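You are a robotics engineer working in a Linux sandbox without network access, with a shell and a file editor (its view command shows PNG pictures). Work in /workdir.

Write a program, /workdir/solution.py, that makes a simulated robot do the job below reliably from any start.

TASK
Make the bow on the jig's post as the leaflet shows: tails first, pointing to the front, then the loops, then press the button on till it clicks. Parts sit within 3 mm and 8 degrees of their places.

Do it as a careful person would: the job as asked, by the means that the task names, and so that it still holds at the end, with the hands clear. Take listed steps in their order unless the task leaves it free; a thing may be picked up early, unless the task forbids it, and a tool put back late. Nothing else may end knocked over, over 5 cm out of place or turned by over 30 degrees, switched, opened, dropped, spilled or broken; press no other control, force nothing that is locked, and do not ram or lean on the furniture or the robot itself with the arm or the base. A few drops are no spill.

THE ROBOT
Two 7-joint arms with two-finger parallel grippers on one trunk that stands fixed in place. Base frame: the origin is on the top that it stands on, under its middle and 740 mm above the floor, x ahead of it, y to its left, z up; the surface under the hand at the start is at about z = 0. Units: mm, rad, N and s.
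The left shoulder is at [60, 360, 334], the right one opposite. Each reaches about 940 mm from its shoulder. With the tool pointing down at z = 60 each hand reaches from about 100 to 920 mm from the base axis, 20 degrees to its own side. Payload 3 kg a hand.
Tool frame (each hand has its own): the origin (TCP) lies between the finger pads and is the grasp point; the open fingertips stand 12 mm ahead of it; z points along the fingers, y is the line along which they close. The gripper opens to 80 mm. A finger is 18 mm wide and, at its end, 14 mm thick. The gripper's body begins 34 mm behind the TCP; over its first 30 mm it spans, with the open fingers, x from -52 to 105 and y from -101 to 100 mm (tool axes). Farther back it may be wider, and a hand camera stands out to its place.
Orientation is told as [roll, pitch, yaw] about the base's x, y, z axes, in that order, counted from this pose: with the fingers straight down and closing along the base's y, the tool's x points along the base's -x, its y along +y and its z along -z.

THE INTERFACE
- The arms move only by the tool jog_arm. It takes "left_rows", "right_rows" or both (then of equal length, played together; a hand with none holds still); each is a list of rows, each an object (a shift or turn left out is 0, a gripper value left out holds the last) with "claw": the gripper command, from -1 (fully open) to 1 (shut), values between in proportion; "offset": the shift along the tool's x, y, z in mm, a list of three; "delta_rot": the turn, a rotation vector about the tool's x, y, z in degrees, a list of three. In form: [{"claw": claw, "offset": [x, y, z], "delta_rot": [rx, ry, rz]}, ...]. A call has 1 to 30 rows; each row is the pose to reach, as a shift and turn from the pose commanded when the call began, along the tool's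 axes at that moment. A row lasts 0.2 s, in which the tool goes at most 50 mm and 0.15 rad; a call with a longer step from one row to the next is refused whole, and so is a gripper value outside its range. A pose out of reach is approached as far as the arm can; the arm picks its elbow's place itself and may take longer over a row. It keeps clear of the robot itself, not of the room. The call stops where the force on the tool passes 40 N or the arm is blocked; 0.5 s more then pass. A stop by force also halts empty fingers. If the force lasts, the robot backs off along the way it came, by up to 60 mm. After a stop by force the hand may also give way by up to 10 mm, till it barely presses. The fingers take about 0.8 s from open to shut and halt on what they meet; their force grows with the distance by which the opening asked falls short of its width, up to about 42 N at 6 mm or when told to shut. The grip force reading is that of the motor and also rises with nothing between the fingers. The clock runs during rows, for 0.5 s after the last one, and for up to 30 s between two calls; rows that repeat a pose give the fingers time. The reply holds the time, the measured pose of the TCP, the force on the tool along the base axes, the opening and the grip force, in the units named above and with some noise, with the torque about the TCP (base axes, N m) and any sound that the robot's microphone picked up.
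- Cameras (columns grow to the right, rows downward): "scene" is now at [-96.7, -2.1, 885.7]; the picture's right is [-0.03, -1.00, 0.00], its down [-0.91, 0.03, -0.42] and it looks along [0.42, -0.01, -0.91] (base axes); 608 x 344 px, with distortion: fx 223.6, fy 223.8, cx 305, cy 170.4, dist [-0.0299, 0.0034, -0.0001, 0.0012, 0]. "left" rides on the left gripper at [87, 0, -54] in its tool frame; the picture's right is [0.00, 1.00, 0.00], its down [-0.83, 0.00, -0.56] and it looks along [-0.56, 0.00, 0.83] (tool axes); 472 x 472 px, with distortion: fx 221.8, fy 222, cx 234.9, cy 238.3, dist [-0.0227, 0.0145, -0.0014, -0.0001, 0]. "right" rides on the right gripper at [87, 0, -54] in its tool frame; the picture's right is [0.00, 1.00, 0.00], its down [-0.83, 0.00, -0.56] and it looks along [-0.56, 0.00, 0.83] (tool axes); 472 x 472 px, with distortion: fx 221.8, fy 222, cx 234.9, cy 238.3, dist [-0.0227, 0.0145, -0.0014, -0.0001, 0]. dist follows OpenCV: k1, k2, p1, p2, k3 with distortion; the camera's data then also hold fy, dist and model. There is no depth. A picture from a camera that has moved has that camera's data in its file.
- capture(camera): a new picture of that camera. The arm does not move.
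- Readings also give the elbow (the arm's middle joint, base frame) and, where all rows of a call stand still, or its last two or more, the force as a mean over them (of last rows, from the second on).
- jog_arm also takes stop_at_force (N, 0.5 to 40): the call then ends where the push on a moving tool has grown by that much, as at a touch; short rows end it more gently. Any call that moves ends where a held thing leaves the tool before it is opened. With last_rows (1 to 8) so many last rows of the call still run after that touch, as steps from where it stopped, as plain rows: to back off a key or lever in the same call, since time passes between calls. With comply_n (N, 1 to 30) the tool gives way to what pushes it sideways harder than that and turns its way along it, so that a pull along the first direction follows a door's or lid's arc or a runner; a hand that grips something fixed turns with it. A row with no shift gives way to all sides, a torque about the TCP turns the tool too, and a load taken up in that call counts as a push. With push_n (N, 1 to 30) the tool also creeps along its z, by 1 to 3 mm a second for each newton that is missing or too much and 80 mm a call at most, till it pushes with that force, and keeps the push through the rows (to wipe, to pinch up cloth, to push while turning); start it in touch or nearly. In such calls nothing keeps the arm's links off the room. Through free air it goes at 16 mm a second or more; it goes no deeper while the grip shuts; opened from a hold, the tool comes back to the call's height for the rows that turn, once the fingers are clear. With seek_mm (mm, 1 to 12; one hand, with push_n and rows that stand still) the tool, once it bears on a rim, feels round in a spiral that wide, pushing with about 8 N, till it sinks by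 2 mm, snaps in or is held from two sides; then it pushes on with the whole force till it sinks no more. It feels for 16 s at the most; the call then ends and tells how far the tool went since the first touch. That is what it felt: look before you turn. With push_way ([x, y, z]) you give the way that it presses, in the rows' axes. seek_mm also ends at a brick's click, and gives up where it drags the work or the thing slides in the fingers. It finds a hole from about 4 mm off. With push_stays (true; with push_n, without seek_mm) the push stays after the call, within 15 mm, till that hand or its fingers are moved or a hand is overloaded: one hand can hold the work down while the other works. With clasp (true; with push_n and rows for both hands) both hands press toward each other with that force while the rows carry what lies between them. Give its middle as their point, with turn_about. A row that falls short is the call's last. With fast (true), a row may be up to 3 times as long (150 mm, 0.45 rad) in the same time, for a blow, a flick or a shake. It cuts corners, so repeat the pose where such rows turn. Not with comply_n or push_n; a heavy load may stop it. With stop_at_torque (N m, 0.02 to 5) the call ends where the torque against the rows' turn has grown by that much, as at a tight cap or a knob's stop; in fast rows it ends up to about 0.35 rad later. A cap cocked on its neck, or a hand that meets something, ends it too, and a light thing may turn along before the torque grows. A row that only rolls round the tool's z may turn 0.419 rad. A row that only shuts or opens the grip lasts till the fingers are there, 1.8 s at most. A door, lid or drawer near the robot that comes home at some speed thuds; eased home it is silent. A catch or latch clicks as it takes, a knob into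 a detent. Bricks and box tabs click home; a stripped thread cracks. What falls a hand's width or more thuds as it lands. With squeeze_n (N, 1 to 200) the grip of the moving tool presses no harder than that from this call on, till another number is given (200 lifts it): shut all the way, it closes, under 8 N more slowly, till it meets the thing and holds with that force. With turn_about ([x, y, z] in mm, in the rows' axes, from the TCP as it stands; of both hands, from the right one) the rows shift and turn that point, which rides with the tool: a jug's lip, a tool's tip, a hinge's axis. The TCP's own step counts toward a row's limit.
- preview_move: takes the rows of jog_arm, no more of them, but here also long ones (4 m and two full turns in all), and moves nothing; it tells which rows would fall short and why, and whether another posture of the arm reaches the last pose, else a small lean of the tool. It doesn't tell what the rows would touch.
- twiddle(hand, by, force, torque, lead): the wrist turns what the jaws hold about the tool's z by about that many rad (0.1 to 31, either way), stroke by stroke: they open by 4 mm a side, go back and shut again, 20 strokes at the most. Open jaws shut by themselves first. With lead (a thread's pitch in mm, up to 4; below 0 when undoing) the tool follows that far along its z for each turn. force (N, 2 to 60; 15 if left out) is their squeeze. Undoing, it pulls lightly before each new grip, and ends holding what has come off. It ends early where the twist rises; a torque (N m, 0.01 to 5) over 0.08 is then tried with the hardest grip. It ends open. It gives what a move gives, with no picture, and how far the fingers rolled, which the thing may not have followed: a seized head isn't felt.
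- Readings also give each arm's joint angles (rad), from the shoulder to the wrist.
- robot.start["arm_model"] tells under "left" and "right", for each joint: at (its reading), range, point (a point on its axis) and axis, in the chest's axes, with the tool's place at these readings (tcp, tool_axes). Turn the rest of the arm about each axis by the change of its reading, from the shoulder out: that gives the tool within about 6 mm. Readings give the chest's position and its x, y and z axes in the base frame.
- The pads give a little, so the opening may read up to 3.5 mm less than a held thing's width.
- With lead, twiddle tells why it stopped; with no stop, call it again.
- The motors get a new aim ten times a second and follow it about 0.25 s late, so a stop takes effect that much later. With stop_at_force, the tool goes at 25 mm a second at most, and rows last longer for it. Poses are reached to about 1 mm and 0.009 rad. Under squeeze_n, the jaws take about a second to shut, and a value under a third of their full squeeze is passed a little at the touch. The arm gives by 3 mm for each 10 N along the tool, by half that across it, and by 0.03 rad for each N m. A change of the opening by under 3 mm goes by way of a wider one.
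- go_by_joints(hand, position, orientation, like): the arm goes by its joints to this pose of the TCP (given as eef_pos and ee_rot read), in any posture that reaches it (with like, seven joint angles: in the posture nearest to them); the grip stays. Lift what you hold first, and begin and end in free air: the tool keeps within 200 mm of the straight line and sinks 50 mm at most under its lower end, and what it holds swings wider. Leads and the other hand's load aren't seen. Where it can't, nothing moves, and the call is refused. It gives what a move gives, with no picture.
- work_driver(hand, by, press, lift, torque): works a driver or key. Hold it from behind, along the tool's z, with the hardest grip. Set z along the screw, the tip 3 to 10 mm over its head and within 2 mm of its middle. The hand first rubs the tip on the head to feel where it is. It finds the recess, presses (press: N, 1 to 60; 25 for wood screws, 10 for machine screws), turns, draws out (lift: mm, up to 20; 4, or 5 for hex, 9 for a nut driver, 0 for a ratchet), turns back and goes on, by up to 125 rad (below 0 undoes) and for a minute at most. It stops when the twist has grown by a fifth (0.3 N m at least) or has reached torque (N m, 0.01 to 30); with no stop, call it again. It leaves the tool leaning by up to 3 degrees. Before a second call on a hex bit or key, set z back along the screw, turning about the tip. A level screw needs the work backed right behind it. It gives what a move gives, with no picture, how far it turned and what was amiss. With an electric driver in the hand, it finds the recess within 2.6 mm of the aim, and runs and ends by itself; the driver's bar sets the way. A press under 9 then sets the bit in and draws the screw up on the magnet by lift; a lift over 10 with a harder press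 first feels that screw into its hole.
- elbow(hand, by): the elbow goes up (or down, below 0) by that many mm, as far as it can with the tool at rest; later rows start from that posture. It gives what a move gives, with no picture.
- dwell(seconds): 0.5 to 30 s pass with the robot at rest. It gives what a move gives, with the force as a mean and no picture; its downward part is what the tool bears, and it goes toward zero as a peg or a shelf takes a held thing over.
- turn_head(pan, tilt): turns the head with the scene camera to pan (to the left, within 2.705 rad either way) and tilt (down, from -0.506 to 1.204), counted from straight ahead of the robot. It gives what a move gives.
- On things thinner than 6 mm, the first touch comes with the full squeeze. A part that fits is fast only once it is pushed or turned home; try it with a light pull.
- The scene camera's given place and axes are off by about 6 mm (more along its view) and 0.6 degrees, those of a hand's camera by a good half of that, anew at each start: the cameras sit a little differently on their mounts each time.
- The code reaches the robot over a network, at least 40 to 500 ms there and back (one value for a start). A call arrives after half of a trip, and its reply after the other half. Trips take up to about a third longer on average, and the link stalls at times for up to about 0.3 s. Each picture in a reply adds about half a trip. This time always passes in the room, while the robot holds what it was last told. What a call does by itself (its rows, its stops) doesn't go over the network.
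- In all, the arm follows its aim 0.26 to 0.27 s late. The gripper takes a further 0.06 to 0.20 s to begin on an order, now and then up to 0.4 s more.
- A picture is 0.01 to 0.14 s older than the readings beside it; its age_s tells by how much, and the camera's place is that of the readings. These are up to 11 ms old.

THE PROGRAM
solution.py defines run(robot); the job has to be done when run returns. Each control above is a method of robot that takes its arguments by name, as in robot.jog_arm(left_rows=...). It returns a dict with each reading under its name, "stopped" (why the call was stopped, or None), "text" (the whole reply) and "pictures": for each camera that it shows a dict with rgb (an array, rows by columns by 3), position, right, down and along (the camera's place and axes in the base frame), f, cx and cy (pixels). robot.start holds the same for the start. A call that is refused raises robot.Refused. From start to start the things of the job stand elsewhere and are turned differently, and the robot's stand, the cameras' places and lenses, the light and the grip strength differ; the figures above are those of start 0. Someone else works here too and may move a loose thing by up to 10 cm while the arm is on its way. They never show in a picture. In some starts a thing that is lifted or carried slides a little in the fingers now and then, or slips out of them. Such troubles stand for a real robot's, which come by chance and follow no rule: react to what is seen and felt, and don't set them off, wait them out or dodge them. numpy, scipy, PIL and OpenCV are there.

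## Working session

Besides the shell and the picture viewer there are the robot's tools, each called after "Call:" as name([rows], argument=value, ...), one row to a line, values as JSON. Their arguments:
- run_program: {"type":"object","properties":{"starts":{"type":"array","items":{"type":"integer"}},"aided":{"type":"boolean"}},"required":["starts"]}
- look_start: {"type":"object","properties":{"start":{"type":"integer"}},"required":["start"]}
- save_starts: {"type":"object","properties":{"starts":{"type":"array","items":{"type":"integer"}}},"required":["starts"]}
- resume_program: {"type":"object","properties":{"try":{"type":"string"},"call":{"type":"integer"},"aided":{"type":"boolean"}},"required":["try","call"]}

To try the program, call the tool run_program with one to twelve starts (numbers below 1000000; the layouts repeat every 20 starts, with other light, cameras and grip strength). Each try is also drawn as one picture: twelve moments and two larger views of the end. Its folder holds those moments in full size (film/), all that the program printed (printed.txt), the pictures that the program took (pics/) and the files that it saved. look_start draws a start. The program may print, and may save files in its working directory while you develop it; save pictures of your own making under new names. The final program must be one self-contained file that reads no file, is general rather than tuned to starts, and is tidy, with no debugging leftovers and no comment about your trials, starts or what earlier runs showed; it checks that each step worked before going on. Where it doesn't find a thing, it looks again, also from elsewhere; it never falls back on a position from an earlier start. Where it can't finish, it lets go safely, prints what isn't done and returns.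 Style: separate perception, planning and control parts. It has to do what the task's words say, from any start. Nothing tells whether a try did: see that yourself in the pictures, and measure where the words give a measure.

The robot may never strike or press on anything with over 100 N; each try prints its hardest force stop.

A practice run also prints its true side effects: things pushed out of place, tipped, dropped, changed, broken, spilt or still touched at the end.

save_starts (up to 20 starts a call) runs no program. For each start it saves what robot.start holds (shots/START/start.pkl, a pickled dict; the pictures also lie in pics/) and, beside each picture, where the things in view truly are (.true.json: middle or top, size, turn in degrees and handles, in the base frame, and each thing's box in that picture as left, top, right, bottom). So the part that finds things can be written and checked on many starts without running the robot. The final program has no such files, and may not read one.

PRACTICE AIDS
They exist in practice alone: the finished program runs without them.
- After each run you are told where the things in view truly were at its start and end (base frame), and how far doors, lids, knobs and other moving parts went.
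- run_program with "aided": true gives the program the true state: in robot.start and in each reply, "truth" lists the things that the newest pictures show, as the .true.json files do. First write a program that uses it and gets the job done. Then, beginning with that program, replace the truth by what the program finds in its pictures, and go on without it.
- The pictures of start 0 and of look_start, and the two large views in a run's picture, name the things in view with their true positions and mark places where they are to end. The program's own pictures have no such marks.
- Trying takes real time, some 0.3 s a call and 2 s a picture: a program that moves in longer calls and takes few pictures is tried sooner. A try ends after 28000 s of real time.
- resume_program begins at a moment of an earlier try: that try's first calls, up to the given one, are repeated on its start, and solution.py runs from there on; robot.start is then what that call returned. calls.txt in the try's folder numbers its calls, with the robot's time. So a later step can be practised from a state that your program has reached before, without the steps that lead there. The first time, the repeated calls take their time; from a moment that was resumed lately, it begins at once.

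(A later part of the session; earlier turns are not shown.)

```bash
cd /workdir; cat dev/src/b_perception.py
```

```text
# ======================================================================================
# Perception
# ======================================================================================

CAMERA_MOUNT = np.array([86.6, 0.0, -53.6])
LEAST_MATCH, SURE_MATCH = 0.6, 0.82     # of the button's outline: to be the button, and to rest as it is taken to
PAD_OUTLINE = np.array([(10, 1, 9.4), (10, 8.35, 9.4), (10, 8.35, -4.7), (-8.5, 8.35, -4.7), (-8.5, 1, -4.7)])


def climb(score, start, steps, halvings=5):
    """Walk uphill along the parameters, with ever shorter steps; returns the top and its score.

    The score function takes many sets of parameters at once, one to a row.
    """
    steps = np.diag(np.array(steps, float))
    steps = steps[steps.any(1)]
    singles = np.vstack([steps, -steps])
    moves = np.vstack([0 * singles[:1], singles, *(a + b for a, b in itertools.combinations(singles, 2))])
    best = np.array(start, float)
    for scale in 0.5 ** np.arange(halvings):
        for _ in range(15):
            scores = score(best + scale * moves)
            best = best + scale * moves[np.argmax(scores)]
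            if scores.max() <= scores[0]:
                break
    return best, scores.max()


def ramp(values, low, high):
    return np.clip((values - low) / (high - low), 0, 1)


def blurred(image, sigma):
    return cv2.GaussianBlur(image, (0, 0), sigma)


def sample(image, pixels):
    """The image's values at those pixels; zero outside of it."""
    flat = pixels.reshape(-1, 2).astype(np.float32)
    padded = np.vstack([flat, np.zeros((1024 - len(flat) % 1024, 2), np.float32)]).reshape(-1, 1024, 2)
    values = cv2.remap(image, padded, None, cv2.INTER_LINEAR, borderMode=cv2.BORDER_CONSTANT, borderValue=0)
    return values.reshape(-1, *image.shape[2:])[:len(flat)].reshape(*pixels.shape[:-1], *image.shape[2:])


def placed(points, poses):
    """The points as they lie in each pose: x, y, z, a heading and perhaps a pitch and a roll."""
    turns = Rotation.from_euler("ZYX"[:poses.shape[1] - 3], poses[:, 3:], degrees=True).inv().as_matrix()
    return (points.reshape(-1, 3) @ turns + poses[:, None, :3]).reshape(len(poses), *points.shape)


@dataclass
class Camera:
    """What is learnt about a camera: its place on the hand, and how the bare table looks to it."""

    mount: np.ndarray
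    wood: np.ndarray = None


class View:
    """A picture with the camera that took it; a hand's camera is placed from the hand's pose."""

    def __init__(self, picture, camera, tcp=None, tool=None, opening=OPEN):
        self.camera, self.tcp, self.tool, self.opening = camera, tcp, tool, opening
        self.given_position = np.array(picture["position"], float)
        given_axes = np.column_stack([picture[name] for name in ("right", "down", "along")])
        self.axes = Rotation.from_matrix(given_axes).as_matrix()
        self.lens = np.array([[picture["f"], 0, picture["cx"]], [0, picture["fy"], picture["cy"]], [0, 0, 1]])
        rgb = np.asarray(picture["rgb"], np.uint8)
        maps = cv2.initUndistortRectifyMap(self.lens, np.array(picture["dist"], float), None, self.lens,
                                           rgb.shape[1::-1], cv2.CV_32FC1)
        self.rgb = cv2.remap(rgb, *maps, cv2.INTER_CUBIC, borderMode=cv2.BORDER_REPLICATE).astype(np.float32) + 4

    @property
    def position(self):
        return self.given_position if self.tcp is None else self.tcp + self.tool @ self.camera.mount

    def project(self, points):
        matrix = self.lens @ self.axes.T
        x, y, depth = matrix @ points.reshape(-1, 3).T - (matrix @ self.position)[:, None]
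        pixels = np.clip(np.array([x, y]) / np.maximum(depth, 1e-3), -30000, 30000)
        return pixels.T.reshape(*points.shape[:-1], 2)

    def at(self, image, points):
        return sample(image, self.project(points))

    def part_in_front(self, solid):
        """The corners of a convex solid, cut off just in front of the camera."""
        depths = (solid - self.position) @ self.axes[:, 2] - 8
        cuts = [solid[i] + (solid[j] - solid[i]) * depths[i] / (depths[i] - depths[j])
                for i in np.flatnonzero(depths > 0) for j in np.flatnonzero(depths <= 0)]
        return np.array([*solid[depths > 0], *cuts])

    def mask(self, solids, margin=0):
        """The pixels covered by these convex solids, each given by its corners."""
        canvas = np.zeros(self.rgb.shape[:2], np.float32)
        for solid in map(self.part_in_front, solids):
            if len(solid):
                hull = cv2.convexHull(np.round(16 * self.project(solid)).astype(np.int32))
                cv2.fillConvexPoly(canvas, hull, 1.0, cv2.LINE_8, 4)
        return cv2.dilate(canvas, np.ones((2 * margin + 1, 2 * margin + 1)))

    @cached_property
    def open_sight(self):
        """1 where the camera's own hand is not in the way."""
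        blocks = [] if self.tcp is None else [block for block in hand_blocks(self.opening) if block[2][1] > -43]
        return 1 - self.mask([grid(*block) @ self.tool.T + self.tcp for block in blocks], margin=2)

    @cached_property
    def brightness(self):
        return np.log(self.rgb.mean(2))

    @cached_property
    def chroma(self):
        """Rosiness and paleness: logarithms of colour ratios, much the same in light and in shade."""
        red, green, blue = np.log(blurred(self.rgb, 0.7)).transpose(2, 0, 1)
        return np.dstack([red - green + 0.45 * (blue - green), blue - green])

    @cached_property
    def inks(self):
        """How much of each pixel is red, green, white and tan; the bare table is none of them."""
        rosy, pale = (self.chroma - self.camera.wood).transpose(2, 0, 1)
        red = ramp(rosy, 0.12, 0.7)
        green = (1 - red) * np.maximum(ramp(-pale, 0.08, 0.22), ramp(-rosy, 0.05, 0.2))
        white = (1 - red - green) * ramp(pale, 0.08, 0.16)
        tan = (1 - red - green - white) * ramp(rosy, 0.02, 0.05)
        return np.dstack([red, green, white, tan]).astype(np.float32)


def edge_contrast(view, image, edges, gap):
    """Rise of the image across the edges, from their right to their left as the camera sees them."""
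    pixels = view.project(edges)
    along = np.gradient(pixels, axis=-2)
    across = gap * along[..., ::-1] * (1, -1) / (np.linalg.norm(along, axis=-1, keepdims=True) + 1e-9)
    return sample(image, pixels + across) - sample(image, pixels - across)


def edges_between(corners, count=8, trim=0.15):
    """Points along each side of the open polygon, short of its corners."""
    corners, shares = np.asarray(corners, float), np.linspace(trim, 1 - trim, count)[:, None]
    return corners[..., :-1, None, :] + shares * np.diff(corners, axis=-2)[..., None, :]


def find_mount(views):
    """Where the camera truly sits on its hand, from the outlines of the dark finger pads."""
    def contrast(shifts, images, gap):
        total = 0
        for view, image in zip(views, images):
            pad = edges_between(PAD_OUTLINE + (0, view.opening / 2, 0))
            pads = np.vstack([pad, (pad * (1, -1, 1))[:, ::-1]]) - (shifts @ camera_axes.T)[:, None, None]
            rises = edge_contrast(view, image, pads @ view.tool.T + view.tcp, gap)
            total = total + np.tanh(rises / 1.5).mean((1, 2))
        return total

    camera_axes = views[0].tool.T @ views[0].axes
    soft, sharp = ([blurred(view.brightness, sigma) for view in views] for sigma in (1.5, 0.8))
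    shifts = grid(span(-11, 11, 1), span(-11, 11, 1), span(-22, 22, 2))
    shift = shifts[np.argmax(contrast(shifts, soft, 2.2))]
    shift, _ = climb(lambda shifts: contrast(shifts, sharp, 1.2), shift, (0.4, 0.4, 0.8))
    return views[0].camera.mount + camera_axes @ shift


def find_wood(view):
    """The chroma of the bare table: the commonest of the yellowish colours in the picture."""
    colours = view.chroma[(view.open_sight > 0) & (view.chroma[..., 1] < -0.15)]
    wood = np.median(colours, axis=0)
    for _ in range(3):
        nearest = np.argsort(np.linalg.norm((colours - wood) * (3, 1), axis=1))
        wood = np.median(colours[nearest[:len(colours) // 2]], axis=0)
    return wood


def rectangle_edges(front, back, half_width, z, count):
    """Points round a level rectangle, anticlockwise as seen from above."""
    return edges_between([(front, half_width, z), (front, -half_width, z), (back, -half_width, z),
                          (back, half_width, z), (front, half_width, z)], count, 0.08)


def seen_contrast(view, image, edges, gap):
    return edge_contrast(view, image, edges, gap) * (view.at(view.open_sight, edges) > 0.99)


def find_board(views):
    """The dark board on the bright table, roughly; None unless it also shows its green plate."""
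    edges = rectangle_edges(Board.FRONT, Board.BACK, Board.HALF_WIDTH, Board.HEIGHT / 2, 8)
    gaps = [12 * view.lens[0, 0] / view.position[2] for view in views]
    images = [-blurred(view.brightness, gap / 2) for view, gap in zip(views, gaps)]

    def contrast(poses):
        rises = np.max([seen_contrast(view, image, placed(edges, poses), gap)
                        for view, image, gap in zip(views, images, gaps)], axis=0)
        sides = np.tanh(rises / 0.4).mean(2)
        return (sides.mean(1) + sides.min(1)) / 2

    poses = grid(span(150, 750, 12), span(-600, 600, 12), [0], [-12, 0, 12])
    pose, score = climb(contrast, poses[np.argmax(contrast(poses))], (4, 4, 0, 2), 3)
    board = Board(pose[:3], pose[3])
    plate, beside = (board.to_world(grid(span(-30, 10, 5), ys, [Board.HEIGHT])) for ys in ([-8, 0, 8], [-60, 60]))
    greener = max(np.median(view.at(view.chroma[..., 0], beside)) - np.median(view.at(view.chroma[..., 0], plate))
                  for view in views)
    return board if score > 0.4 and greener > 0.15 else None


def fit_board(views, board, leeway):
    """The board's exact place, from the outline of the green plate round the post; or None."""
    edges = rectangle_edges(-35, 35, 15, Board.HEIGHT + 0.5, 12)

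    def contrast(poses, gap):
        return sum(seen_contrast(view, blurred(view.inks[..., GREEN], gap / 2), placed(edges, poses), gap).mean((1, 2))
                   for view in views) / len(views)

    poses = (*board.centre, board.heading) + grid(span(-leeway, leeway, 2), span(-leeway, leeway, 2), [0], [0])
    pose, score = climb(lambda poses: contrast(poses, 2), poses[np.argmax(contrast(poses, 3))], (1, 1, 0, 1), 4)
    return Board(pose[:3], pose[3]) if score > 0.25 else None


def fit_post(views, board):
    """The post's axis, from its two flanks in close views from different sides; or None."""
    heights = np.r_[span(50, POST_SHOULDER - 2, 2), span(POST_SHOULDER + 3, POST_TOP - 5, 2)]
    radii = np.where(heights < POST_SHOULDER, POST_RADIUS, POST_RADIUS - 1)[:, None]
    axis = grid([0], [0], heights)
    images = [blurred(view.brightness, 0.8) for view in views]

    def contrast(poses):
        total = 0
        for view, image in zip(views, images):
            right = radii * unit(np.cross(board.centre - view.position, (0, 0, 1)))
            flanks = placed(np.array([axis + right, (axis - right)[::-1]]), poses)
            total = total + np.tanh(seen_contrast(view, image, flanks, 1.5) / 0.3).mean((1, 2))
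        return total / len(views)

    poses = (*board.centre, 0) + grid(span(-4, 4, 0.5), span(-4, 4, 0.5), [0], [0])
    pose, score = climb(contrast, poses[np.argmax(contrast(poses))], (0.3, 0.3, 0, 0), 3)
    return pose[:3] if score > 0.5 else None


def find_leaflet(views, board):
    """The white leaflet behind the board, from the lower part of its outline; or None."""
    corner, side = np.array([0, Leaflet.HALF_WIDTH, 0]), 70 * np.array([1 / Leaflet.RISE, 0, 1])
    edges = edges_between([corner + side, corner, (0, 0, 0), -corner, -corner + side], 14, 0.05)

    def contrast(poses, gap):
        rises = [seen_contrast(view, blurred(view.inks[..., WHITE], gap / 2), placed(edges, poses), gap)
                 for view in views]
        return np.max(rises, axis=0).mean(2) @ (0.15, 0.35, 0.35, 0.15)

    poses = (*board.centre, board.heading) + grid(span(90, 330, 8), span(-300, 300, 12), [0], span(-20, 20, 4))
    pose, score = climb(lambda poses: contrast(poses, 3), poses[np.argmax(contrast(poses, 7))], (4, 6, 0, 1.5), 4)
    return Leaflet(pose[:3], pose[3]) if score > 0.45 else None


def find_wall(views, board, leaflet):
    """The wall, from where the table's wood ends; if that isn't seen, it is taken to be right behind the leaflet."""
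    nearest = ((leaflet.solids()[0] - board.centre) @ about_z(board.heading))[:, 0].max()
    feet = board.to_world(grid(nearest + span(-20, 200, 3), [0], [0]))
    edges = feet[:, None] + grid([0], span(700, -700, 20), [0]) @ about_z(board.heading).T
    rises = [seen_contrast(view, blurred(view.chroma[..., 1], 1.5), edges, 3) for view in views]
    scores = np.tanh(np.sum(rises, axis=0) / 0.15).mean(1)
    return Wall(feet[np.argmax(scores) if scores.max() > 0.1 else 0], board.heading)


@dataclass(frozen=True, eq=False)
class Pattern:
    """Points spread in no order over a part's face, each with its ink and standing for that area."""

    points: np.ndarray
    inks: np.ndarray
    area: float

    def only(self, chosen):
        return Pattern(self.points[chosen], self.inks[chosen], self.area)

    def thinned(self, count):
        return Pattern(self.points[:count], self.inks[:count], self.area * max(1, len(self.inks) / count))


def button_pattern():
    """A red ball on a red stem, with a ring round it that is not red."""
    ball = ball_points(500)
    stem = [about_z(turn) @ (STEM_RADIUS, 0, z) for turn in range(0, 360, 8) for z in (0.5, 3)]
    ring = [about_z(turn) @ (21, 0, 17) for turn in range(0, 360, 2)]
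    return Pattern(np.vstack([ball, stem, ring]), np.repeat([RED, BARE], [len(ball) + len(stem), len(ring)]), 1.0)


def ribbon_pattern(kind, step=1.5):
    """The print on the bands' upper faces, and the top of the hub round its eyelet."""
    along, aside = grid(np.arange(HUB_RADIUS + 1, kind.reach - 3, step), np.arange(-24.75, 25, step)).T
    share = aside / kind.band_half_width(along)
    inside = (np.abs(share) < 1) & (along < kind.reach - kind.notch * (1 - np.abs(share)))
    face = np.column_stack([along, aside, kind.band_face(along)])[inside]
    face_inks = kind.printed(along, share * kind.half_width)[inside]
    hub = grid(np.arange(-9.75, 10, step), np.arange(-9.75, 10, step), [HUB_HEIGHT])
    hub = hub[np.abs(flat_distance(hub, (0, 0)) - 9) < 1.5]
    return Pattern(np.vstack([*(face @ about_z(band).T for band in kind.bands), hub]),
                   np.r_[np.tile(face_inks, len(kind.bands)), np.full(len(hub), kind.hub_ink)], step ** 2)


@lru_cache(maxsize=None)
def pattern_of(kind):
    pattern = ribbon_pattern(kind) if kind.bands else button_pattern()
    return pattern.only(np.random.default_rng(0).permutation(len(pattern.inks)))


class Evidence:
    """What a view says for or against each ink at each pixel, with known things left out."""

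    CHANCE = 0.35       # a pattern explains nothing where less than this share of it matches

    def __init__(self, view, board=None):
        self.view, self.sight = view, view.open_sight.copy()
        self.gains = np.dstack([view.inks - self.CHANCE, -view.inks[..., RED]])
        if board is not None:
            # The board's own colour passes for tan or white.
            on_board = view.mask(board.solids(), margin=2)[..., None] > 0
            vivid = view.inks[..., [RED, GREEN]].sum(2, keepdims=True)
            self.gains[..., [WHITE, TAN]] = np.where(on_board, -self.CHANCE * vivid, self.gains[..., [WHITE, TAN]])

    def leave_out(self, *things):
        self.sight *= 1 - self.view.mask([solid for thing in things for solid in thing.solids()], margin=2)
        return self

    def facing(self, part):
        """The points of the part's pattern that its own ribbon does not hide from the camera."""
        pattern, distances, plain = pattern_of(part.kind), span(5, 65, 6), Part(part.kind, np.zeros(3), 0.0)
        rays = (self.view.position - part.base) @ part.axes - pattern.points
        rays /= np.linalg.norm(rays, axis=1, keepdims=True)
        steps = pattern.points[:, None] + distances[:, None] * rays[:, None]
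        return pattern.only((steps[..., 2] - plain.bands_top(steps, 0, Kind.band_face) > 0.12 * distances).all(1))

    def scorer(self, pattern, blur):
        """A function that tells how much area the pattern explains in each pose; blur is in mm."""
        sigma = max(0.4, blur * self.view.lens[0, 0] / self.view.position[2])
        sets = [(blurred(self.gains[..., ink] * self.sight, sigma), pattern.points[pattern.inks == ink])
                for ink in np.unique(pattern.inks)]
        return lambda poses: pattern.area * sum((self.view.at(image, placed(points, poses)).sum(1)
                                                 for image, points in sets), np.zeros(len(poses)))


def pose_row(part):
    return np.r_[part.base, part.heading, part.tilt]


def part_at(kind, row):
    return Part(kind, row[:3], row[3], tuple(row[4:]))


def fit_part(evidences, part, free=(1, 1, 0, 1, 0, 0), swing=0):
    """Change the free ones of the part's pose till it best explains the views; returns it and the area.

    All headings within the swing are tried first.
    """
    steps = np.multiply(free, [1, 1, 1] + 3 * [bool(part.kind.bands)])
    patterns = [evidence.facing(part) for evidence in evidences]
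    poses = pose_row(part) + grid([0], [0], [0], span(-swing, swing, 2), [0], [0])
    for blur, count in ((2.5, 400), (0.6, 1600)):
        scorers = [evidence.scorer(pattern.thinned(count), blur) for evidence, pattern in zip(evidences, patterns)]

        def explained(poses):
            return sum(scorer(poses) for scorer in scorers)

        pose, area = climb(explained, poses[np.argmax(explained(poses))], steps * blur, 3)
        poses = pose[None]
    return part_at(part.kind, pose), area


def likeness(evidences, part):
    """How the part's pattern correlates with what the views show there, and the share of it that is seen."""
    shown, printed = [], []
    for evidence in evidences:
        pattern = evidence.facing(part)
        pattern = pattern.only(evidence.view.at(evidence.sight, part.to_world(pattern.points)) > 0.99)
        shown.append(evidence.view.at(evidence.view.inks, part.to_world(pattern.points))[:, [RED, GREEN]])
        printed.append(pattern.inks[:, None] == (RED, GREEN))
    share = max(map(len, shown)) / len(pattern_of(part.kind).inks)
    if share < 0.02:
        return 0.0, 0.0
    shown, printed = ((np.vstack(inks) - np.vstack(inks).mean(0)).ravel() for inks in (shown, printed))
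    return shown @ printed / (np.linalg.norm(shown) * np.linalg.norm(printed) + 1), share


def is_shown(evidences, part, least_share):
    correlation, share = likeness(evidences, part)
    return correlation > part.kind.least_likeness and share > least_share


def hub_places(evidence, kind, places):
    """Those of the places where that kind's hub could lie: its ink is there, and red or green is near."""
    view, inks = evidence.view, np.maximum(evidence.gains, 0) * evidence.sight[..., None]
    pixel, tops = view.lens[0, 0] / view.position[2], places + (0, 0, HUB_HEIGHT)
    own = inks[..., kind.hub_ink] + inks[..., GREEN] * (kind.hub_ink == TAN)
    vivid = inks[..., RED] + inks[..., GREEN]
    return places[(view.at(blurred(own, 4 * pixel), tops) > 0.12) & (view.at(blurred(vivid, 8 * pixel), tops) > 0.03)]


def rough_poses(evidences, kind, places, count, roll=0.0):
    """A few different poses, with the hub at one of the places, in which the part explains most."""
    scorers = [evidence.scorer(pattern_of(kind).thinned(100), 4) for evidence in evidences]
    for evidence in evidences:
        places = hub_places(evidence, kind, places)
    if len(places):
        batches = [np.hstack([places, np.tile((heading, 0, roll), (len(places), 1))])
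                   for heading in (np.arange(0, kind.period, 9) if kind.bands else [0])]
        poses = np.vstack(batches)
        areas = np.concatenate([sum(scorer(batch) for scorer in scorers) for batch in batches])
        for _ in range(count):
            pose = poses[np.argmax(areas)]
            areas[(flat_distance(poses, pose) < 12) & (np.abs(wrap(poses[:, 3] - pose[3], kind.period)) < 20)] = -np.inf
            yield part_at(kind, pose)


def search_table(evidences, kind, board):
    """The place on the table where the part explains most, or None; and how much that is."""
    places = board.to_world(grid(span(-430, 400, 5), span(-720, 720, 5), [0]))
    places = places[board.top(places, 0) < 0]
    fits = [fit_part(evidences, part) for evidence in evidences for part in rough_poses([evidence], kind, places, 3)]
    return max(fits, key=lambda fit: fit[1], default=(None, 0.0))


def find_parts(views, world, wanted):
    """The wanted parts that lie flat on the table in these views, and other loose ones that are well seen.

    Each is looked for where it was, then everywhere; a pixel goes to the part that explains most.
    """
    evidences = [Evidence(view, world.board).leave_out(world.leaflet, *world.stacked.values()) for view in views]
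    found, missing = {}, [kind for kind in wanted if kind not in world.loose]

    def explain(part):
        for evidence in evidences:
            evidence.leave_out(part)

    def take(part):
        if part is not None and is_shown(evidences, part, 0.25 if part.kind in wanted else 0.6):
            found[part.kind] = part
            explain(part)
        return part is not None and part.kind in found

    for known in [world.loose[kind] for kind in RECIPE if kind in world.loose]:
        if known.kind not in wanted and (likeness(evidences, known)[1] < 0.6 or not known.on_table):
            explain(known)
        elif not known.on_table or not take(fit_part(evidences, known)[0]):
            missing.append(known.kind)
    for part, area in sorted((search_table(evidences, kind, world.board) for kind in missing), key=lambda fit: -fit[1]):
        if part is not None and fit_part(evidences, part)[1] < 0.9 * area:
            part, _ = search_table(evidences, part.kind, world.board)
        take(part)
    return found


def outline_match(views, button):
    """How much redder the views are inside the button's outline than just round it; 1 at the most."""
    match = 0
    for view in views:
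        inside = view.mask(button.solids())
        for sign, area in ((1, inside), (-1, cv2.dilate(inside, np.ones((7, 7))) - inside)):
            match += sign * cv2.mean(view.inks, (area * view.open_sight).astype(np.uint8))[RED]
    return match / len(views)


def fit_button(views, button, free):
    """Change the free ones of the ball's x, y and z, the heading and the pitch till the outline fits best."""
    def matches(rows):
        return np.array([outline_match(views, button_at(row[:3], *row[3:])) for row in rows])

    start = (*button.to_world(BALL_CENTRE), button.heading, button.tilt[0])
    row, _ = climb(matches, start, np.multiply(free, (2, 2, 2, 12, 12)), 3)
    return button_at(row[:3], *row[3:])


def best_rest(views, guess, free_height):
    """The button near the guess, upright, on its head or on its side; in doubt it rests as the guess does."""
    floor = guess.to_world(BALL_CENTRE) - (0, 0, ball_height(guess.tilt[0]))
    ways = {(0, 0), (0, 180), (guess.heading, guess.tilt[0]), *((way, LYING_PITCH) for way in range(0, 360, 45))}
    fits = [fit_button(views, button_at(floor + (0, 0, ball_height(pitch)), heading, pitch), (1, 1, free_height, 0, 0))
            for heading, pitch in ways]
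    fits = [fit if fit.is_round else fit_button(views, fit, (1, 1, free_height, 1, 0))
            for fit in sorted(fits, key=lambda fit: -outline_match(views, fit))[:4]]
    return max(fits, key=lambda fit: outline_match(views, fit) + 0.04 * (fit.tilt == guess.tilt) + 0.015 * fit.is_round)


def find_button(views, guesses):
    """The button near one of the guesses, however it rests; or None."""
    fits = [fit_button(views, guess, (1, 1, 1, 0, 0)) for guess in guesses]
    button = best_rest(views, max(fits, key=lambda fit: outline_match(views, fit)), 1)
    centre, pitch = button.to_world(BALL_CENTRE), button.tilt[0]
    if centre[2] < ball_height(pitch) + 6:
        on_table = button_at(at_height(centre, ball_height(pitch)), button.heading, pitch)
        button = fit_button(views, on_table, (1, 1, 0, not button.is_round, 0))
    elif not button.is_round:
        button = fit_button(views, button, (1, 1, 1, 1, 1))
    return button if outline_match(views, button) > LEAST_MATCH else None


def find_resting(views, world, kind, place):
    """The part however it has come to rest near that place, from views of it from two sides; or None."""
    evidences = [Evidence(view, world.board).leave_out(world.leaflet) for view in views]
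    places = place + grid(span(-240, 240, 5), span(-240, 240, 5), span(0, 96, 12))
    things = [world.board, world.post, *world.others(kind)]
    ceiling = np.max([thing.top(places, kind.reach / 2) for thing in things], axis=0)
    places = places[(places[:, 2] <= np.maximum(ceiling + 6, 0)) & (places[:, 2] > world.board.top(places, 0) - 8)]
    guesses = [*rough_poses(evidences, kind, places, 8),
               *(part for roll in (-45, 45) if kind.is_loops for part in rough_poses(evidences, kind, places, 4, roll))]
    if kind is BUTTON:
        in_the_open = [evidence.leave_out(*world.others(kind)) for evidence in evidences]
        return first(find_button(views, some) for some in (list(rough_poses(in_the_open, kind, places, 3)), guesses) if some)
    fits = [fit_part(evidences, part, (1, 1, 1, 1, 1, 1))[0] for part in guesses]
    part = max((part for part in fits if is_shown(evidences, part, 0.5)),
               key=lambda part: likeness(evidences, part)[0], default=None)
    if part is not None and part.base[2] < 4 and math.hypot(*part.tilt) < 4:
        return fit_part(evidences, part.levelled())[0]
    return part


def find_from_close(view, world, part):
    """The part and its neighbours as they lie now; the button's outline tells how it rests."""
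    found = {} if part.is_toppled else find_parts([view], world, [part.kind])
    if part.kind is BUTTON and not (BUTTON in found and outline_match([view], found[BUTTON]) > SURE_MATCH):
        button = best_rest([view], found.pop(BUTTON, part), 0)
        if outline_match([view], button) > LEAST_MATCH:
            found[BUTTON] = button
    return found


def measure_part(view, part, free, swing=0, covers=(), leeway=7):
    """The pose of a part that should be about there, under those covers; None if the view doesn't show it."""
    evidences = [Evidence(view).leave_out(*covers)]
    seen, _ = fit_part(evidences, part, free, swing)
    return seen if np.linalg.norm(seen.base - part.base) < leeway and is_shown(evidences, seen, 0.2) else None
```

```bash
cd /workdir; cat dev/src/d_control.py
```

```text
# ======================================================================================
# Control
# ======================================================================================

CALL_BUDGET = 1500
ROW_TURN = 7.4          # the longest turn in one row
HUB_SQUEEZE, BUTTON_SQUEEZE = 25, 200
PLAIN_POSTURE = (-0.5, 0.0, 2.5, 0.0, 1.1, 0.0)     # the joints after the first, with the elbow up


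class GiveUp(Exception):
    """The job can't be finished; the message tells why."""


class Link:
    """The connection to the robot; it keeps the latest readings."""

    def __init__(self, robot):
        self.robot, self.readings, self.calls_left = robot, robot.start, CALL_BUDGET

    def ask(self, control, **arguments):
        self.calls_left -= 1
        if self.calls_left < 0:
            raise GiveUp("it took too many moves")
        return getattr(self.robot, control)(**arguments)

    def act(self, control, **arguments):
        self.readings = self.ask(control, **arguments)
        return self.readings

    def picture(self, camera):
        return self.ask("capture", camera=camera)["pictures"][camera]


class Arm:
    """Moves of one arm, given as poses in the base frame."""

    def __init__(self, link, side):
        self.link, self.side = link, side
        self.yaw = wound(side, Pose(self.tcp, math.degrees(self.reading("ee_rot")[2]), 0.0)).yaw
        self.camera = Camera(CAMERA_MOUNT)
        self.heard = ""

    def reading(self, name):
        return self.link.readings[f"{self.side}_{name}"]

    @property
    def tcp(self):
        return np.array(self.reading("eef_pos"), float)

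    @property
    def axes(self):
        return Rotation.from_euler("xyz", self.reading("ee_rot")).as_matrix() @ FINGERS_DOWN

    @property
    def opening(self):
        return self.reading("grip_width")

    @property
    def pose(self):
        roll, lean, yaw = np.degrees(self.reading("ee_rot"))
        return Pose(self.tcp, self.yaw + wrap(yaw - self.yaw), lean, roll)

    @property
    def holds(self):
        return 10 < self.opening < OPEN - 15

    @property
    def met_something(self):
        """Whether the last move was stopped, other than to keep clear of the robot itself."""
        stopped = self.link.readings["stopped"]
        return bool(stopped) and "near the robot" not in stopped

    def view(self, picture=None):
        return View(picture or self.link.picture(self.side), self.camera, self.tcp, self.axes, self.opening)

    def rows(self, poses):
        """The poses as rows; a turn goes on past half a circle the way it began."""
        rows, last = [], np.zeros(3)
        for pose in poses:
            turn = Rotation.from_matrix(self.axes.T @ pose.axes).as_rotvec(degrees=True)
            other_way = turn * (1 - 360 / max(np.linalg.norm(turn), 1e-6))
            last = min(turn, other_way, key=lambda way: np.linalg.norm(way - last))
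            rows.append({"offset": ((pose.tcp - self.tcp) @ self.axes).tolist(), "delta_rot": last.tolist()})
        return rows

    def jog(self, rows, **options):
        """Play the rows; returns why they were stopped, or None."""
        reply = self.link.act("jog_arm", **{f"{self.side}_rows": rows}, **options)
        self.heard += "".join(line for line in reply["text"].splitlines() if line.startswith("heard"))
        return reply["stopped"]

    def can_follow(self, poses):
        reply = self.link.ask("preview_move", **{f"{self.side}_rows": self.rows(poses)})
        return f"{self.side} hand would fall short" not in reply

    def follow(self, poses, step=42.0, opening=None, **options):
        """Go through the poses; returns whether the hand got to the last one."""
        steps = self.even_steps([self.pose, *poses], step)
        for first in range(0, len(steps), 22):
            chunk = steps[first:first + 22]
            rows = self.rows(chunk)
            if opening is not None:
                rows[0]["claw"] = self.claw(opening)
            stopped = self.jog(rows + rows[-1:], **options)
            self.yaw = min(chunk, key=lambda pose: self.distance_to(pose, 2.0)).yaw
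            if stopped or self.distance_to(chunk[-1], 1.5) > 6:
                return False
        return True

    def distance_to(self, pose, mm_per_degree):
        turn = math.degrees(Rotation.from_matrix(self.axes.T @ pose.axes).magnitude())
        return np.linalg.norm(pose.tcp - self.tcp) + mm_per_degree * turn

    @staticmethod
    def even_steps(poses, step):
        """Poses along the path that are near enough to each other for one row each."""
        lengths = [max(np.linalg.norm(b.tcp - a.tcp) / step,
                       math.hypot(b.yaw - a.yaw, b.lean - a.lean, b.roll - a.roll) / ROW_TURN)
                   for a, b in zip(poses, poses[1:])]
        marks = np.r_[0, np.cumsum(np.maximum(lengths, 1e-6))]
        steps = []
        for mark in np.linspace(0, marks[-1], math.ceil(marks[-1]) + 1)[1:]:
            leg = min(np.searchsorted(marks, mark), len(poses) - 1) - 1
            steps.append(poses[leg].towards(poses[leg + 1], (mark - marks[leg]) / (marks[leg + 1] - marks[leg])))
        return steps

    def settle(self, pose):
        """Go to a near pose, and correct what is left over."""
        for _ in range(3):
            if not self.follow([pose], step=20):
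                return False
            if self.distance_to(pose, 0.5) < 0.6:
                break
        return True

    def feel_down(self, pose, force, step=4.0, **options):
        """Go down to the pose till something is touched; returns how far above it the hand ended."""
        self.follow([pose], step=step, stop_at_force=force, **options)
        return self.tcp[2] - pose.tcp[2]

    def seek_down(self):
        """Press down lightly, and feel round till what is held sinks in."""
        self.jog([{}], push_n=8, seek_mm=6, push_way=(self.axes.T @ (0, 0, -1)).tolist())

    def rise(self, height):
        return self.follow([self.pose.shifted(z=height)], step=20)

    @staticmethod
    def claw(opening):
        return float(np.clip(1 - 2 * opening / OPEN, -1, 1))

    def open(self, opening):
        self.jog([{"claw": self.claw(opening)}])

    def shut(self, force):
        self.jog([{"claw": 1.0}], squeeze_n=force)

    @property
    def swing(self):
        """How far the upper arm is twisted, in rad; the elbow swings aside when the hand nears the base."""
        return abs(self.reading("joint angles")[2])

    def raise_elbow(self):
        self.link.act("elbow", hand=self.side, by=300)

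    def untwist(self):
        """Bring the arm back to its plain posture; the hand strays meanwhile, so it has to be high up."""
        heading = math.radians(heading_of(self.tcp - SHOULDERS[self.side]))
        with contextlib.suppress(self.link.robot.Refused):
            self.link.act("go_by_joints", hand=self.side, position=self.tcp.tolist(),
                          orientation=list(self.reading("ee_rot")), like=[heading, *PLAIN_POSTURE])


class Pilot:
    """Takes the arms across the table, clear of each other and of what is known to be there."""

    def __init__(self, robot, world):
        self.link, self.world = Link(robot), world
        self.arms = {side: Arm(self.link, side) for side in SIDES}

    def go(self, arm, pose, load=None):
        """Returns whether the hand got there, with its load if it has one; an empty hand opens.

        An arm that falls short tries again with its elbow up; one that meets something does not.
        """
        for attempt in range(3):
            if load is not None and not arm.holds:
                return False
            if attempt:
                arm.raise_elbow()
            path = next(filter(arm.can_follow, Router(self.world, arm.side, arm.pose, pose, load).choices()), None)
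            if path and arm.follow(path, opening=OPEN if load is None else None):
                return load is None or arm.holds
            if arm.met_something if path else attempt:
                break
        return False

    def park(self, arm, busy_y):
        pose = parking(self.world, arm.side, busy_y)
        if arm.distance_to(pose, 1) > 40 and self.go(arm, pose):
            if arm.swing > 0.5:
                arm.raise_elbow()
            if arm.swing > 1.2 and arm.rise(60):
                arm.untwist()

    def free_arm(self, side, *places):
        """That arm, with the other one out of its way to these places."""
        other = next(arm for arm in self.arms.values() if arm.side != side)
        self.park(other, SIDES[other.side] * max(SIDES[other.side] * place[1] for place in places))
        return self.arms[side]
```

```bash
cd /workdir; cat dev/src/c_plan.py | head -290
```

```text
# ======================================================================================
# Planning
# ======================================================================================

HOVER = 55.0            # height above a grasp from which the hand looks and goes down
POST_GAP = 9.0          # gap between the post's top and a part held over it
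TRAVEL_FLOOR = 52.0     # whatever travels stays above any part that lies on the table
BASE_GUARD = 106.0      # the robot keeps its hands this far from the arms' base axes
UPPER_ARM, FOREARM, WRIST_OFFSET, FOREARM_KINK = 326.6, 392.8, 88.0, 0.2117
FOREARM_BALLS = np.vstack([grid([-76, -25, 25, 76], [0]), grid([-62, 62], [70, 140]), grid([-30, 30], [210])])
BALL = np.array([unit(way) for way in grid(*[(-1, 0, 1)] * 3) if way.any() and way[2] < 1])
EASY_COST, HARD_COST = 45.0, 75.0
HAND_ROLLS = (27, 15, 5)    # the hand follows a part's roll so far; the shutting pads right the rest
ROBOT_COLUMNS = [Column(SHOULDERS["left"], 80, 2000), Column(SHOULDERS["right"], 80, 2000),
                 Column(np.zeros(3), 60, 2000)]


@dataclass(frozen=True)
class Margin:
    """How far a hand keeps from other things; below zero it may touch, as it feels its way down."""

    beside: float
    above: float
    ground: float       # above the table and the board


ROOMY, TIGHT = Margin(7, 3, 1), Margin(3, -1, -2)


@dataclass(frozen=True)
class Grasp:
    """A way to hold a part: on its hub, or across one of its bands to shift it.

    A grasp of no width is the shut fingers set beside the hub, to slide the part along.
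    """

    twist: float            # the hand's yaw less the part's heading
    lean: float
    anchor: tuple           # the point between the fingertips, in the part's frame
    width: float
    cost: float
    aside: float = 0.0      # how far the anchor is off the middle between the open fingers

    @property
    def on_hub(self):
        return self.anchor[:2] == (0, 0)

    @property
    def opening(self):
        return self.width + 14 if self.width else 0.0

    @property
    def release(self):
        return self.width + 7

    def pose(self, side, part):
        """The hand's pose when it holds the part so; the pads' lowest edge is at the anchor."""
        offset = 6 * float(np.clip(self.lean / 30, -1, 1))
        rise = (9 - abs(offset)) * math.sin(math.radians(abs(self.lean)))
        fingertips = np.array([-offset, self.aside, 12])
        local = Pose.putting(fingertips, np.add(self.anchor, (0, 0, rise)), self.twist, self.lean)
        if any(part.tilt):
            return wound(side, Pose.from_axes(part.to_world(local.tcp), part.axes @ local.axes))
        return wound(side, Pose(part.to_world(local.tcp), part.heading + self.twist, self.lean))


@dataclass(frozen=True)
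class FallenGrasp(Grasp):
    """A way to hold a fallen button, with the anchor between the pads; held across, it pitches with the hand."""

    pitch_left: float = 0.0     # when it is let go; it rights itself from a small one
    on_hub = False

    def pose(self, side, part):
        lean = self.lean + part.tilt[0] * math.cos(math.radians(self.twist))
        place = part.to_world(np.array(self.anchor))
        return wound(side, Pose.putting(np.array([0.0, 0.0, 4.5]), place, part.heading + self.twist, lean))


@dataclass(frozen=True, eq=False)
class Hold:
    """A part in the hand, as it lay when the hand was in that pose."""

    side: str
    pose: Pose
    part: Part

    @property
    def load(self):
        return self.pose.to_tool(self.part.underside())

    def carried_to(self, pose):
        """The part when the hand is in that pose, and holds it upright."""
        axes = pose.axes @ self.pose.axes.T @ self.part.axes
        return Part(self.part.kind, pose.to_world(self.pose.to_tool(self.part.base)), heading_of(axes[:, 0]))

    def centred(self):
        """The same hold, with the hub midway between the pads."""
        base = self.pose.to_world(self.pose.to_tool(self.part.base) * (1, 0, 1))
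        return replace(self, part=replace(self.part, base=base))

    def pose_for(self, goal):
        turn = goal.axes @ self.part.axes.T
        tcp = goal.base + turn @ (self.pose.tcp - self.part.base)
        return wound(self.side, Pose.from_axes(tcp, turn @ self.pose.axes))


class Pick(NamedTuple):
    """A way to take a part, which the hand takes to lie so."""

    cost: float
    side: str
    grasp: Grasp
    part: Part


@dataclass(frozen=True, eq=False)
class Plan:
    """Take the part with this hand and grasp, and bring it to the goal."""

    side: str
    grasp: Grasp
    part: Part
    goal: Part
    onto_post: bool
    cost: float

    @property
    def grip(self):
        return self.grasp.pose(self.side, self.part)

    @property
    def descent(self):
        """The height from which the part comes straight down to its goal."""
        return POST_TOP + POST_GAP - self.goal.base[2] if self.onto_post else HOVER

    def repeats(self, other):
        return ((self.side, self.grasp, self.onto_post) == (other.side, other.grasp, other.onto_post)
                and self.part.is_near(other.part) and abs(wrap(self.grip.yaw - other.grip.yaw)) < 10)

    def updated(self, part):
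        """The same plan for the part as it was seen anew; any heading will do for a round one."""
        return replace(self, part=replace(part, heading=self.part.heading) if part.is_round else part)


def hub_grasps(kind):
    """The grasps fit for threading. Leaning lets the palm pass the post and shows the eyelet."""
    if kind is BUTTON:
        return [Grasp(twist, lean, (0, 0, 11), 24, 0.3 * abs(lean - 15))
                for twist in (0, 180) for lean in (-15, 0, 15, 30)]
    best_lean = 40 if kind is TAILS else 25
    return [Grasp(flip + turn, lean, (0, 0, 2), 22, 0.5 * abs(turn) + 0.5 * abs(lean - best_lean))
            for flip in (0, 180) for turn in (0, 10, -10, 20, -20, 30, -30, 45, -45)
            for lean in (-12, 0, 10, 18, 25, 30, 35, 40, 45)]


def band_grasps(kind):
    """Grasps across a band, for a part whose hub is out of reach."""
    anchor, width = (0.74 * kind.reach, 0, 2), 2 * kind.half_width
    return [Grasp(band + flip, lean, tuple(about_z(band) @ anchor), width, 45 + 0.2 * lean)
            for band, flip, lean in itertools.product(kind.bands, (0, 180), (0, 25, 35, 45))]


def cramped_grasps(kind):
    """Grasps for a part in a tight place: high on its hub, or with one finger close by it."""
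    return [replace(grasp, anchor=(0, 0, grasp.anchor[2] + lift), aside=aside, cost=grasp.cost + lift + abs(aside))
            for grasp, lift, aside in itertools.product(hub_grasps(kind), (0, 5), (0, -5, 5))
            if grasp.lean in (0, 18, 30) and (lift or aside)]


def righting_grasps():
    """Grasps across a fallen button's ball, from which the hand can tip it upright."""
    return [FallenGrasp(twist, lean, tuple(BALL_CENTRE), 2 * BALL_RADIUS, pitch, pitch_left=pitch)
            for pitch in (0, 7, 14) for twist, lean in ((0, -32 - pitch), (180, 52 + pitch))]


def laying_grasps(button):
    """Grasps from above on a fallen button, best across its ball; one that stands on its head is tipped over."""
    pitch = button.tilt[0]
    holds = [(twist, tuple(BALL_CENTRE), 2 * BALL_RADIUS, 0) for twist in (0, 180)]
    if not button.is_round:
        holds += [(twist, (0, aside, BUTTON.height / 2), 29.5, 15 + abs(wrap(twist, 90)) / 3 + 3 * abs(aside))
                  for twist in range(0, 360, 10) for aside in (0, -3, 3)]
    return [FallenGrasp(twist, lean - pitch * math.cos(math.radians(twist)), *hold,
                        pitch_left=115 if button.is_round else pitch)
            for twist, *hold in holds for lean in (-15, 0, 20, 35)]


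class Posture:
    """How an arm stands when its hand is in that pose and its elbow is up."""

    def __init__(self, side, pose):
        tool, arm = pose.axes, pose.wrist - SHOULDERS[side]
        self.fingers, self.forearm = tool[:, 2], unit(at_height(arm, 0))
        for _ in range(3):
            self.offset = unit(self.forearm - (self.forearm @ self.fingers) * self.fingers)
            joint = arm - WRIST_OFFSET * self.offset
            self.stretch, outwards = math.hypot(*joint), unit(at_height(joint, 0))
            cosine = (FOREARM ** 2 + self.stretch ** 2 - UPPER_ARM ** 2) / (2 * FOREARM * self.stretch)
            pitch = math.asin(joint[2] / self.stretch) - math.acos(min(1.0, cosine)) - FOREARM_KINK
            self.forearm = at_height(outwards * math.cos(pitch), math.sin(pitch))
        below = at_height(outwards * math.sin(pitch), -math.cos(pitch))
        self.joint = SHOULDERS[side] + joint
        self.bend = math.degrees(math.atan2(self.fingers @ below, self.fingers @ self.forearm))
        rough = pose.yaw - heading_of(arm)
        exact = -heading_of((-self.offset @ tool[:, 0], self.offset @ tool[:, 1]))
        self.turn = rough + wrap(exact - rough) + 45 * SIDES[side]

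    @property
    def awkwardness(self):
        """Grows as the arm nears the end of a joint's range."""
        stretch, turn = self.stretch, abs(self.turn)
        return (0.3 * max(0, stretch - 610) + 0.5 * max(0, 255 - stretch) + 1.0 * max(0, 225 - stretch)
                + 1.2 * max(0, 15 - self.bend) + 0.03 * turn + 0.8 * max(0, turn - 130))

    @property
    def points(self):
        """Points on the wrist's housing and the forearm, which may bulge to either side."""
        sideways = np.cross(self.fingers, self.offset)
        centres = self.joint + FOREARM_BALLS @ np.array([sideways, -self.forearm])
        return (centres[:, None] + 56 * BALL).reshape(-1, 3)


def wound(side, pose):
    """The same pose, with the yaw that the wrist reaches without passing its stop."""
    turn = Posture(side, pose).turn
    return replace(pose, yaw=pose.yaw + wrap(turn) - turn)


def base_distance(points):
    return min(flat_distance(points, shoulder).min() for shoulder in SHOULDERS.values())


def strain(side, pose):
    """How hard the pose is for that arm; infinite where it is out of reach."""
    posture = Posture(side, pose)
    if not 170 < posture.stretch < 712 or posture.bend < -25 or abs(posture.turn) > 168:
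        return math.inf
    gap = base_distance(pose.to_world(hand_points(OPEN, 30))) - BASE_GUARD
    return posture.awkwardness + 0.8 * max(0, 15 - gap) if gap > 0 else math.inf


def lift_needed(points, obstacles, floor):
    """How far the points must rise to be clear; obstacles are (top function, margin, headroom)."""
    top = np.full(points.shape[:-1], floor)
    for top_of, margin, headroom in obstacles:
        top = np.maximum(top, top_of(points, margin) + headroom)
    return (top - points[..., 2]).max(-1)


def arm_fits(world, side, pose):
    """Whether the wrist and the hand's body keep well clear of all that is tall."""
    hand = hand_points(OPEN, 18)
    points = np.vstack([Posture(side, pose).points, pose.to_world(hand[hand[:, 2] < -100])])
    obstacles = [(thing.top, 14, 8) for thing in world.tall_things]
    return lift_needed(points, obstacles, 45.0) <= 0


def hand_fits(world, side, grasp, part, margin):
    """Whether the open hand can come down round a part that lies loose, that far from other things."""
    pose = grasp.pose(side, part)
    obstacles = [(thing.top, margin.beside, margin.above) for thing in (*world.fixtures, *world.others(part.kind))]
    obstacles += [(world.board.top, margin.beside - 2, margin.ground), (part.bands_top, 0.5, 0.5)]
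    return arm_fits(world, side, pose) and all(
        lift_needed(pose.to_world(hand_points(opening, 6)), obstacles, margin.ground) <= 0
        for opening in ((grasp.opening, grasp.width) if grasp.on_hub else (grasp.opening,)))


def drop_onto_seat(world, side, grasp, goal):
    """How far above its seat the hand has to let the part go; what it touches below turns easily."""
    pose = grasp.pose(side, goal)
    if not arm_fits(world, side, pose):
        return math.inf
    gap = 2.5 if goal.kind.is_loops else 0.0
    obstacles = [(world.post.top, 2.5, 2), (world.leaflet.top, ROOMY.beside, ROOMY.above)]
    obstacles += [(other.top, 0.5, gap) for other in world.stacked.values() if other.kind is not goal.kind]
    return max(gap, lift_needed(pose.to_world(hand_points(grasp.release, 6)), obstacles, 0.0))


def ways_to_pick(world, part, grasps):
    """The picks with which a hand can reach the part where it lies."""
    if part.kind.bands:
        turned = [part.rolled_back(limit) for limit in {min(abs(part.tilt[1]), limit) for limit in HAND_ROLLS}]
    else:
        turned = [replace(part, heading=heading) for heading in range(0, 180, 15)] if part.is_round else [part]
    for side, lying, grasp in itertools.product(SIDES, turned, grasps):
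        crossing = max(0.0, (world.post.centre[1] - part.base[1]) * SIDES[side])
        grip = grasp.pose(side, lying)
        cost = (grasp.cost + max(strain(side, grip), strain(side, grip.shifted(z=HOVER)))
                + 0.1 * crossing + 2 * abs(lying.tilt[1] - part.tilt[1]))
```

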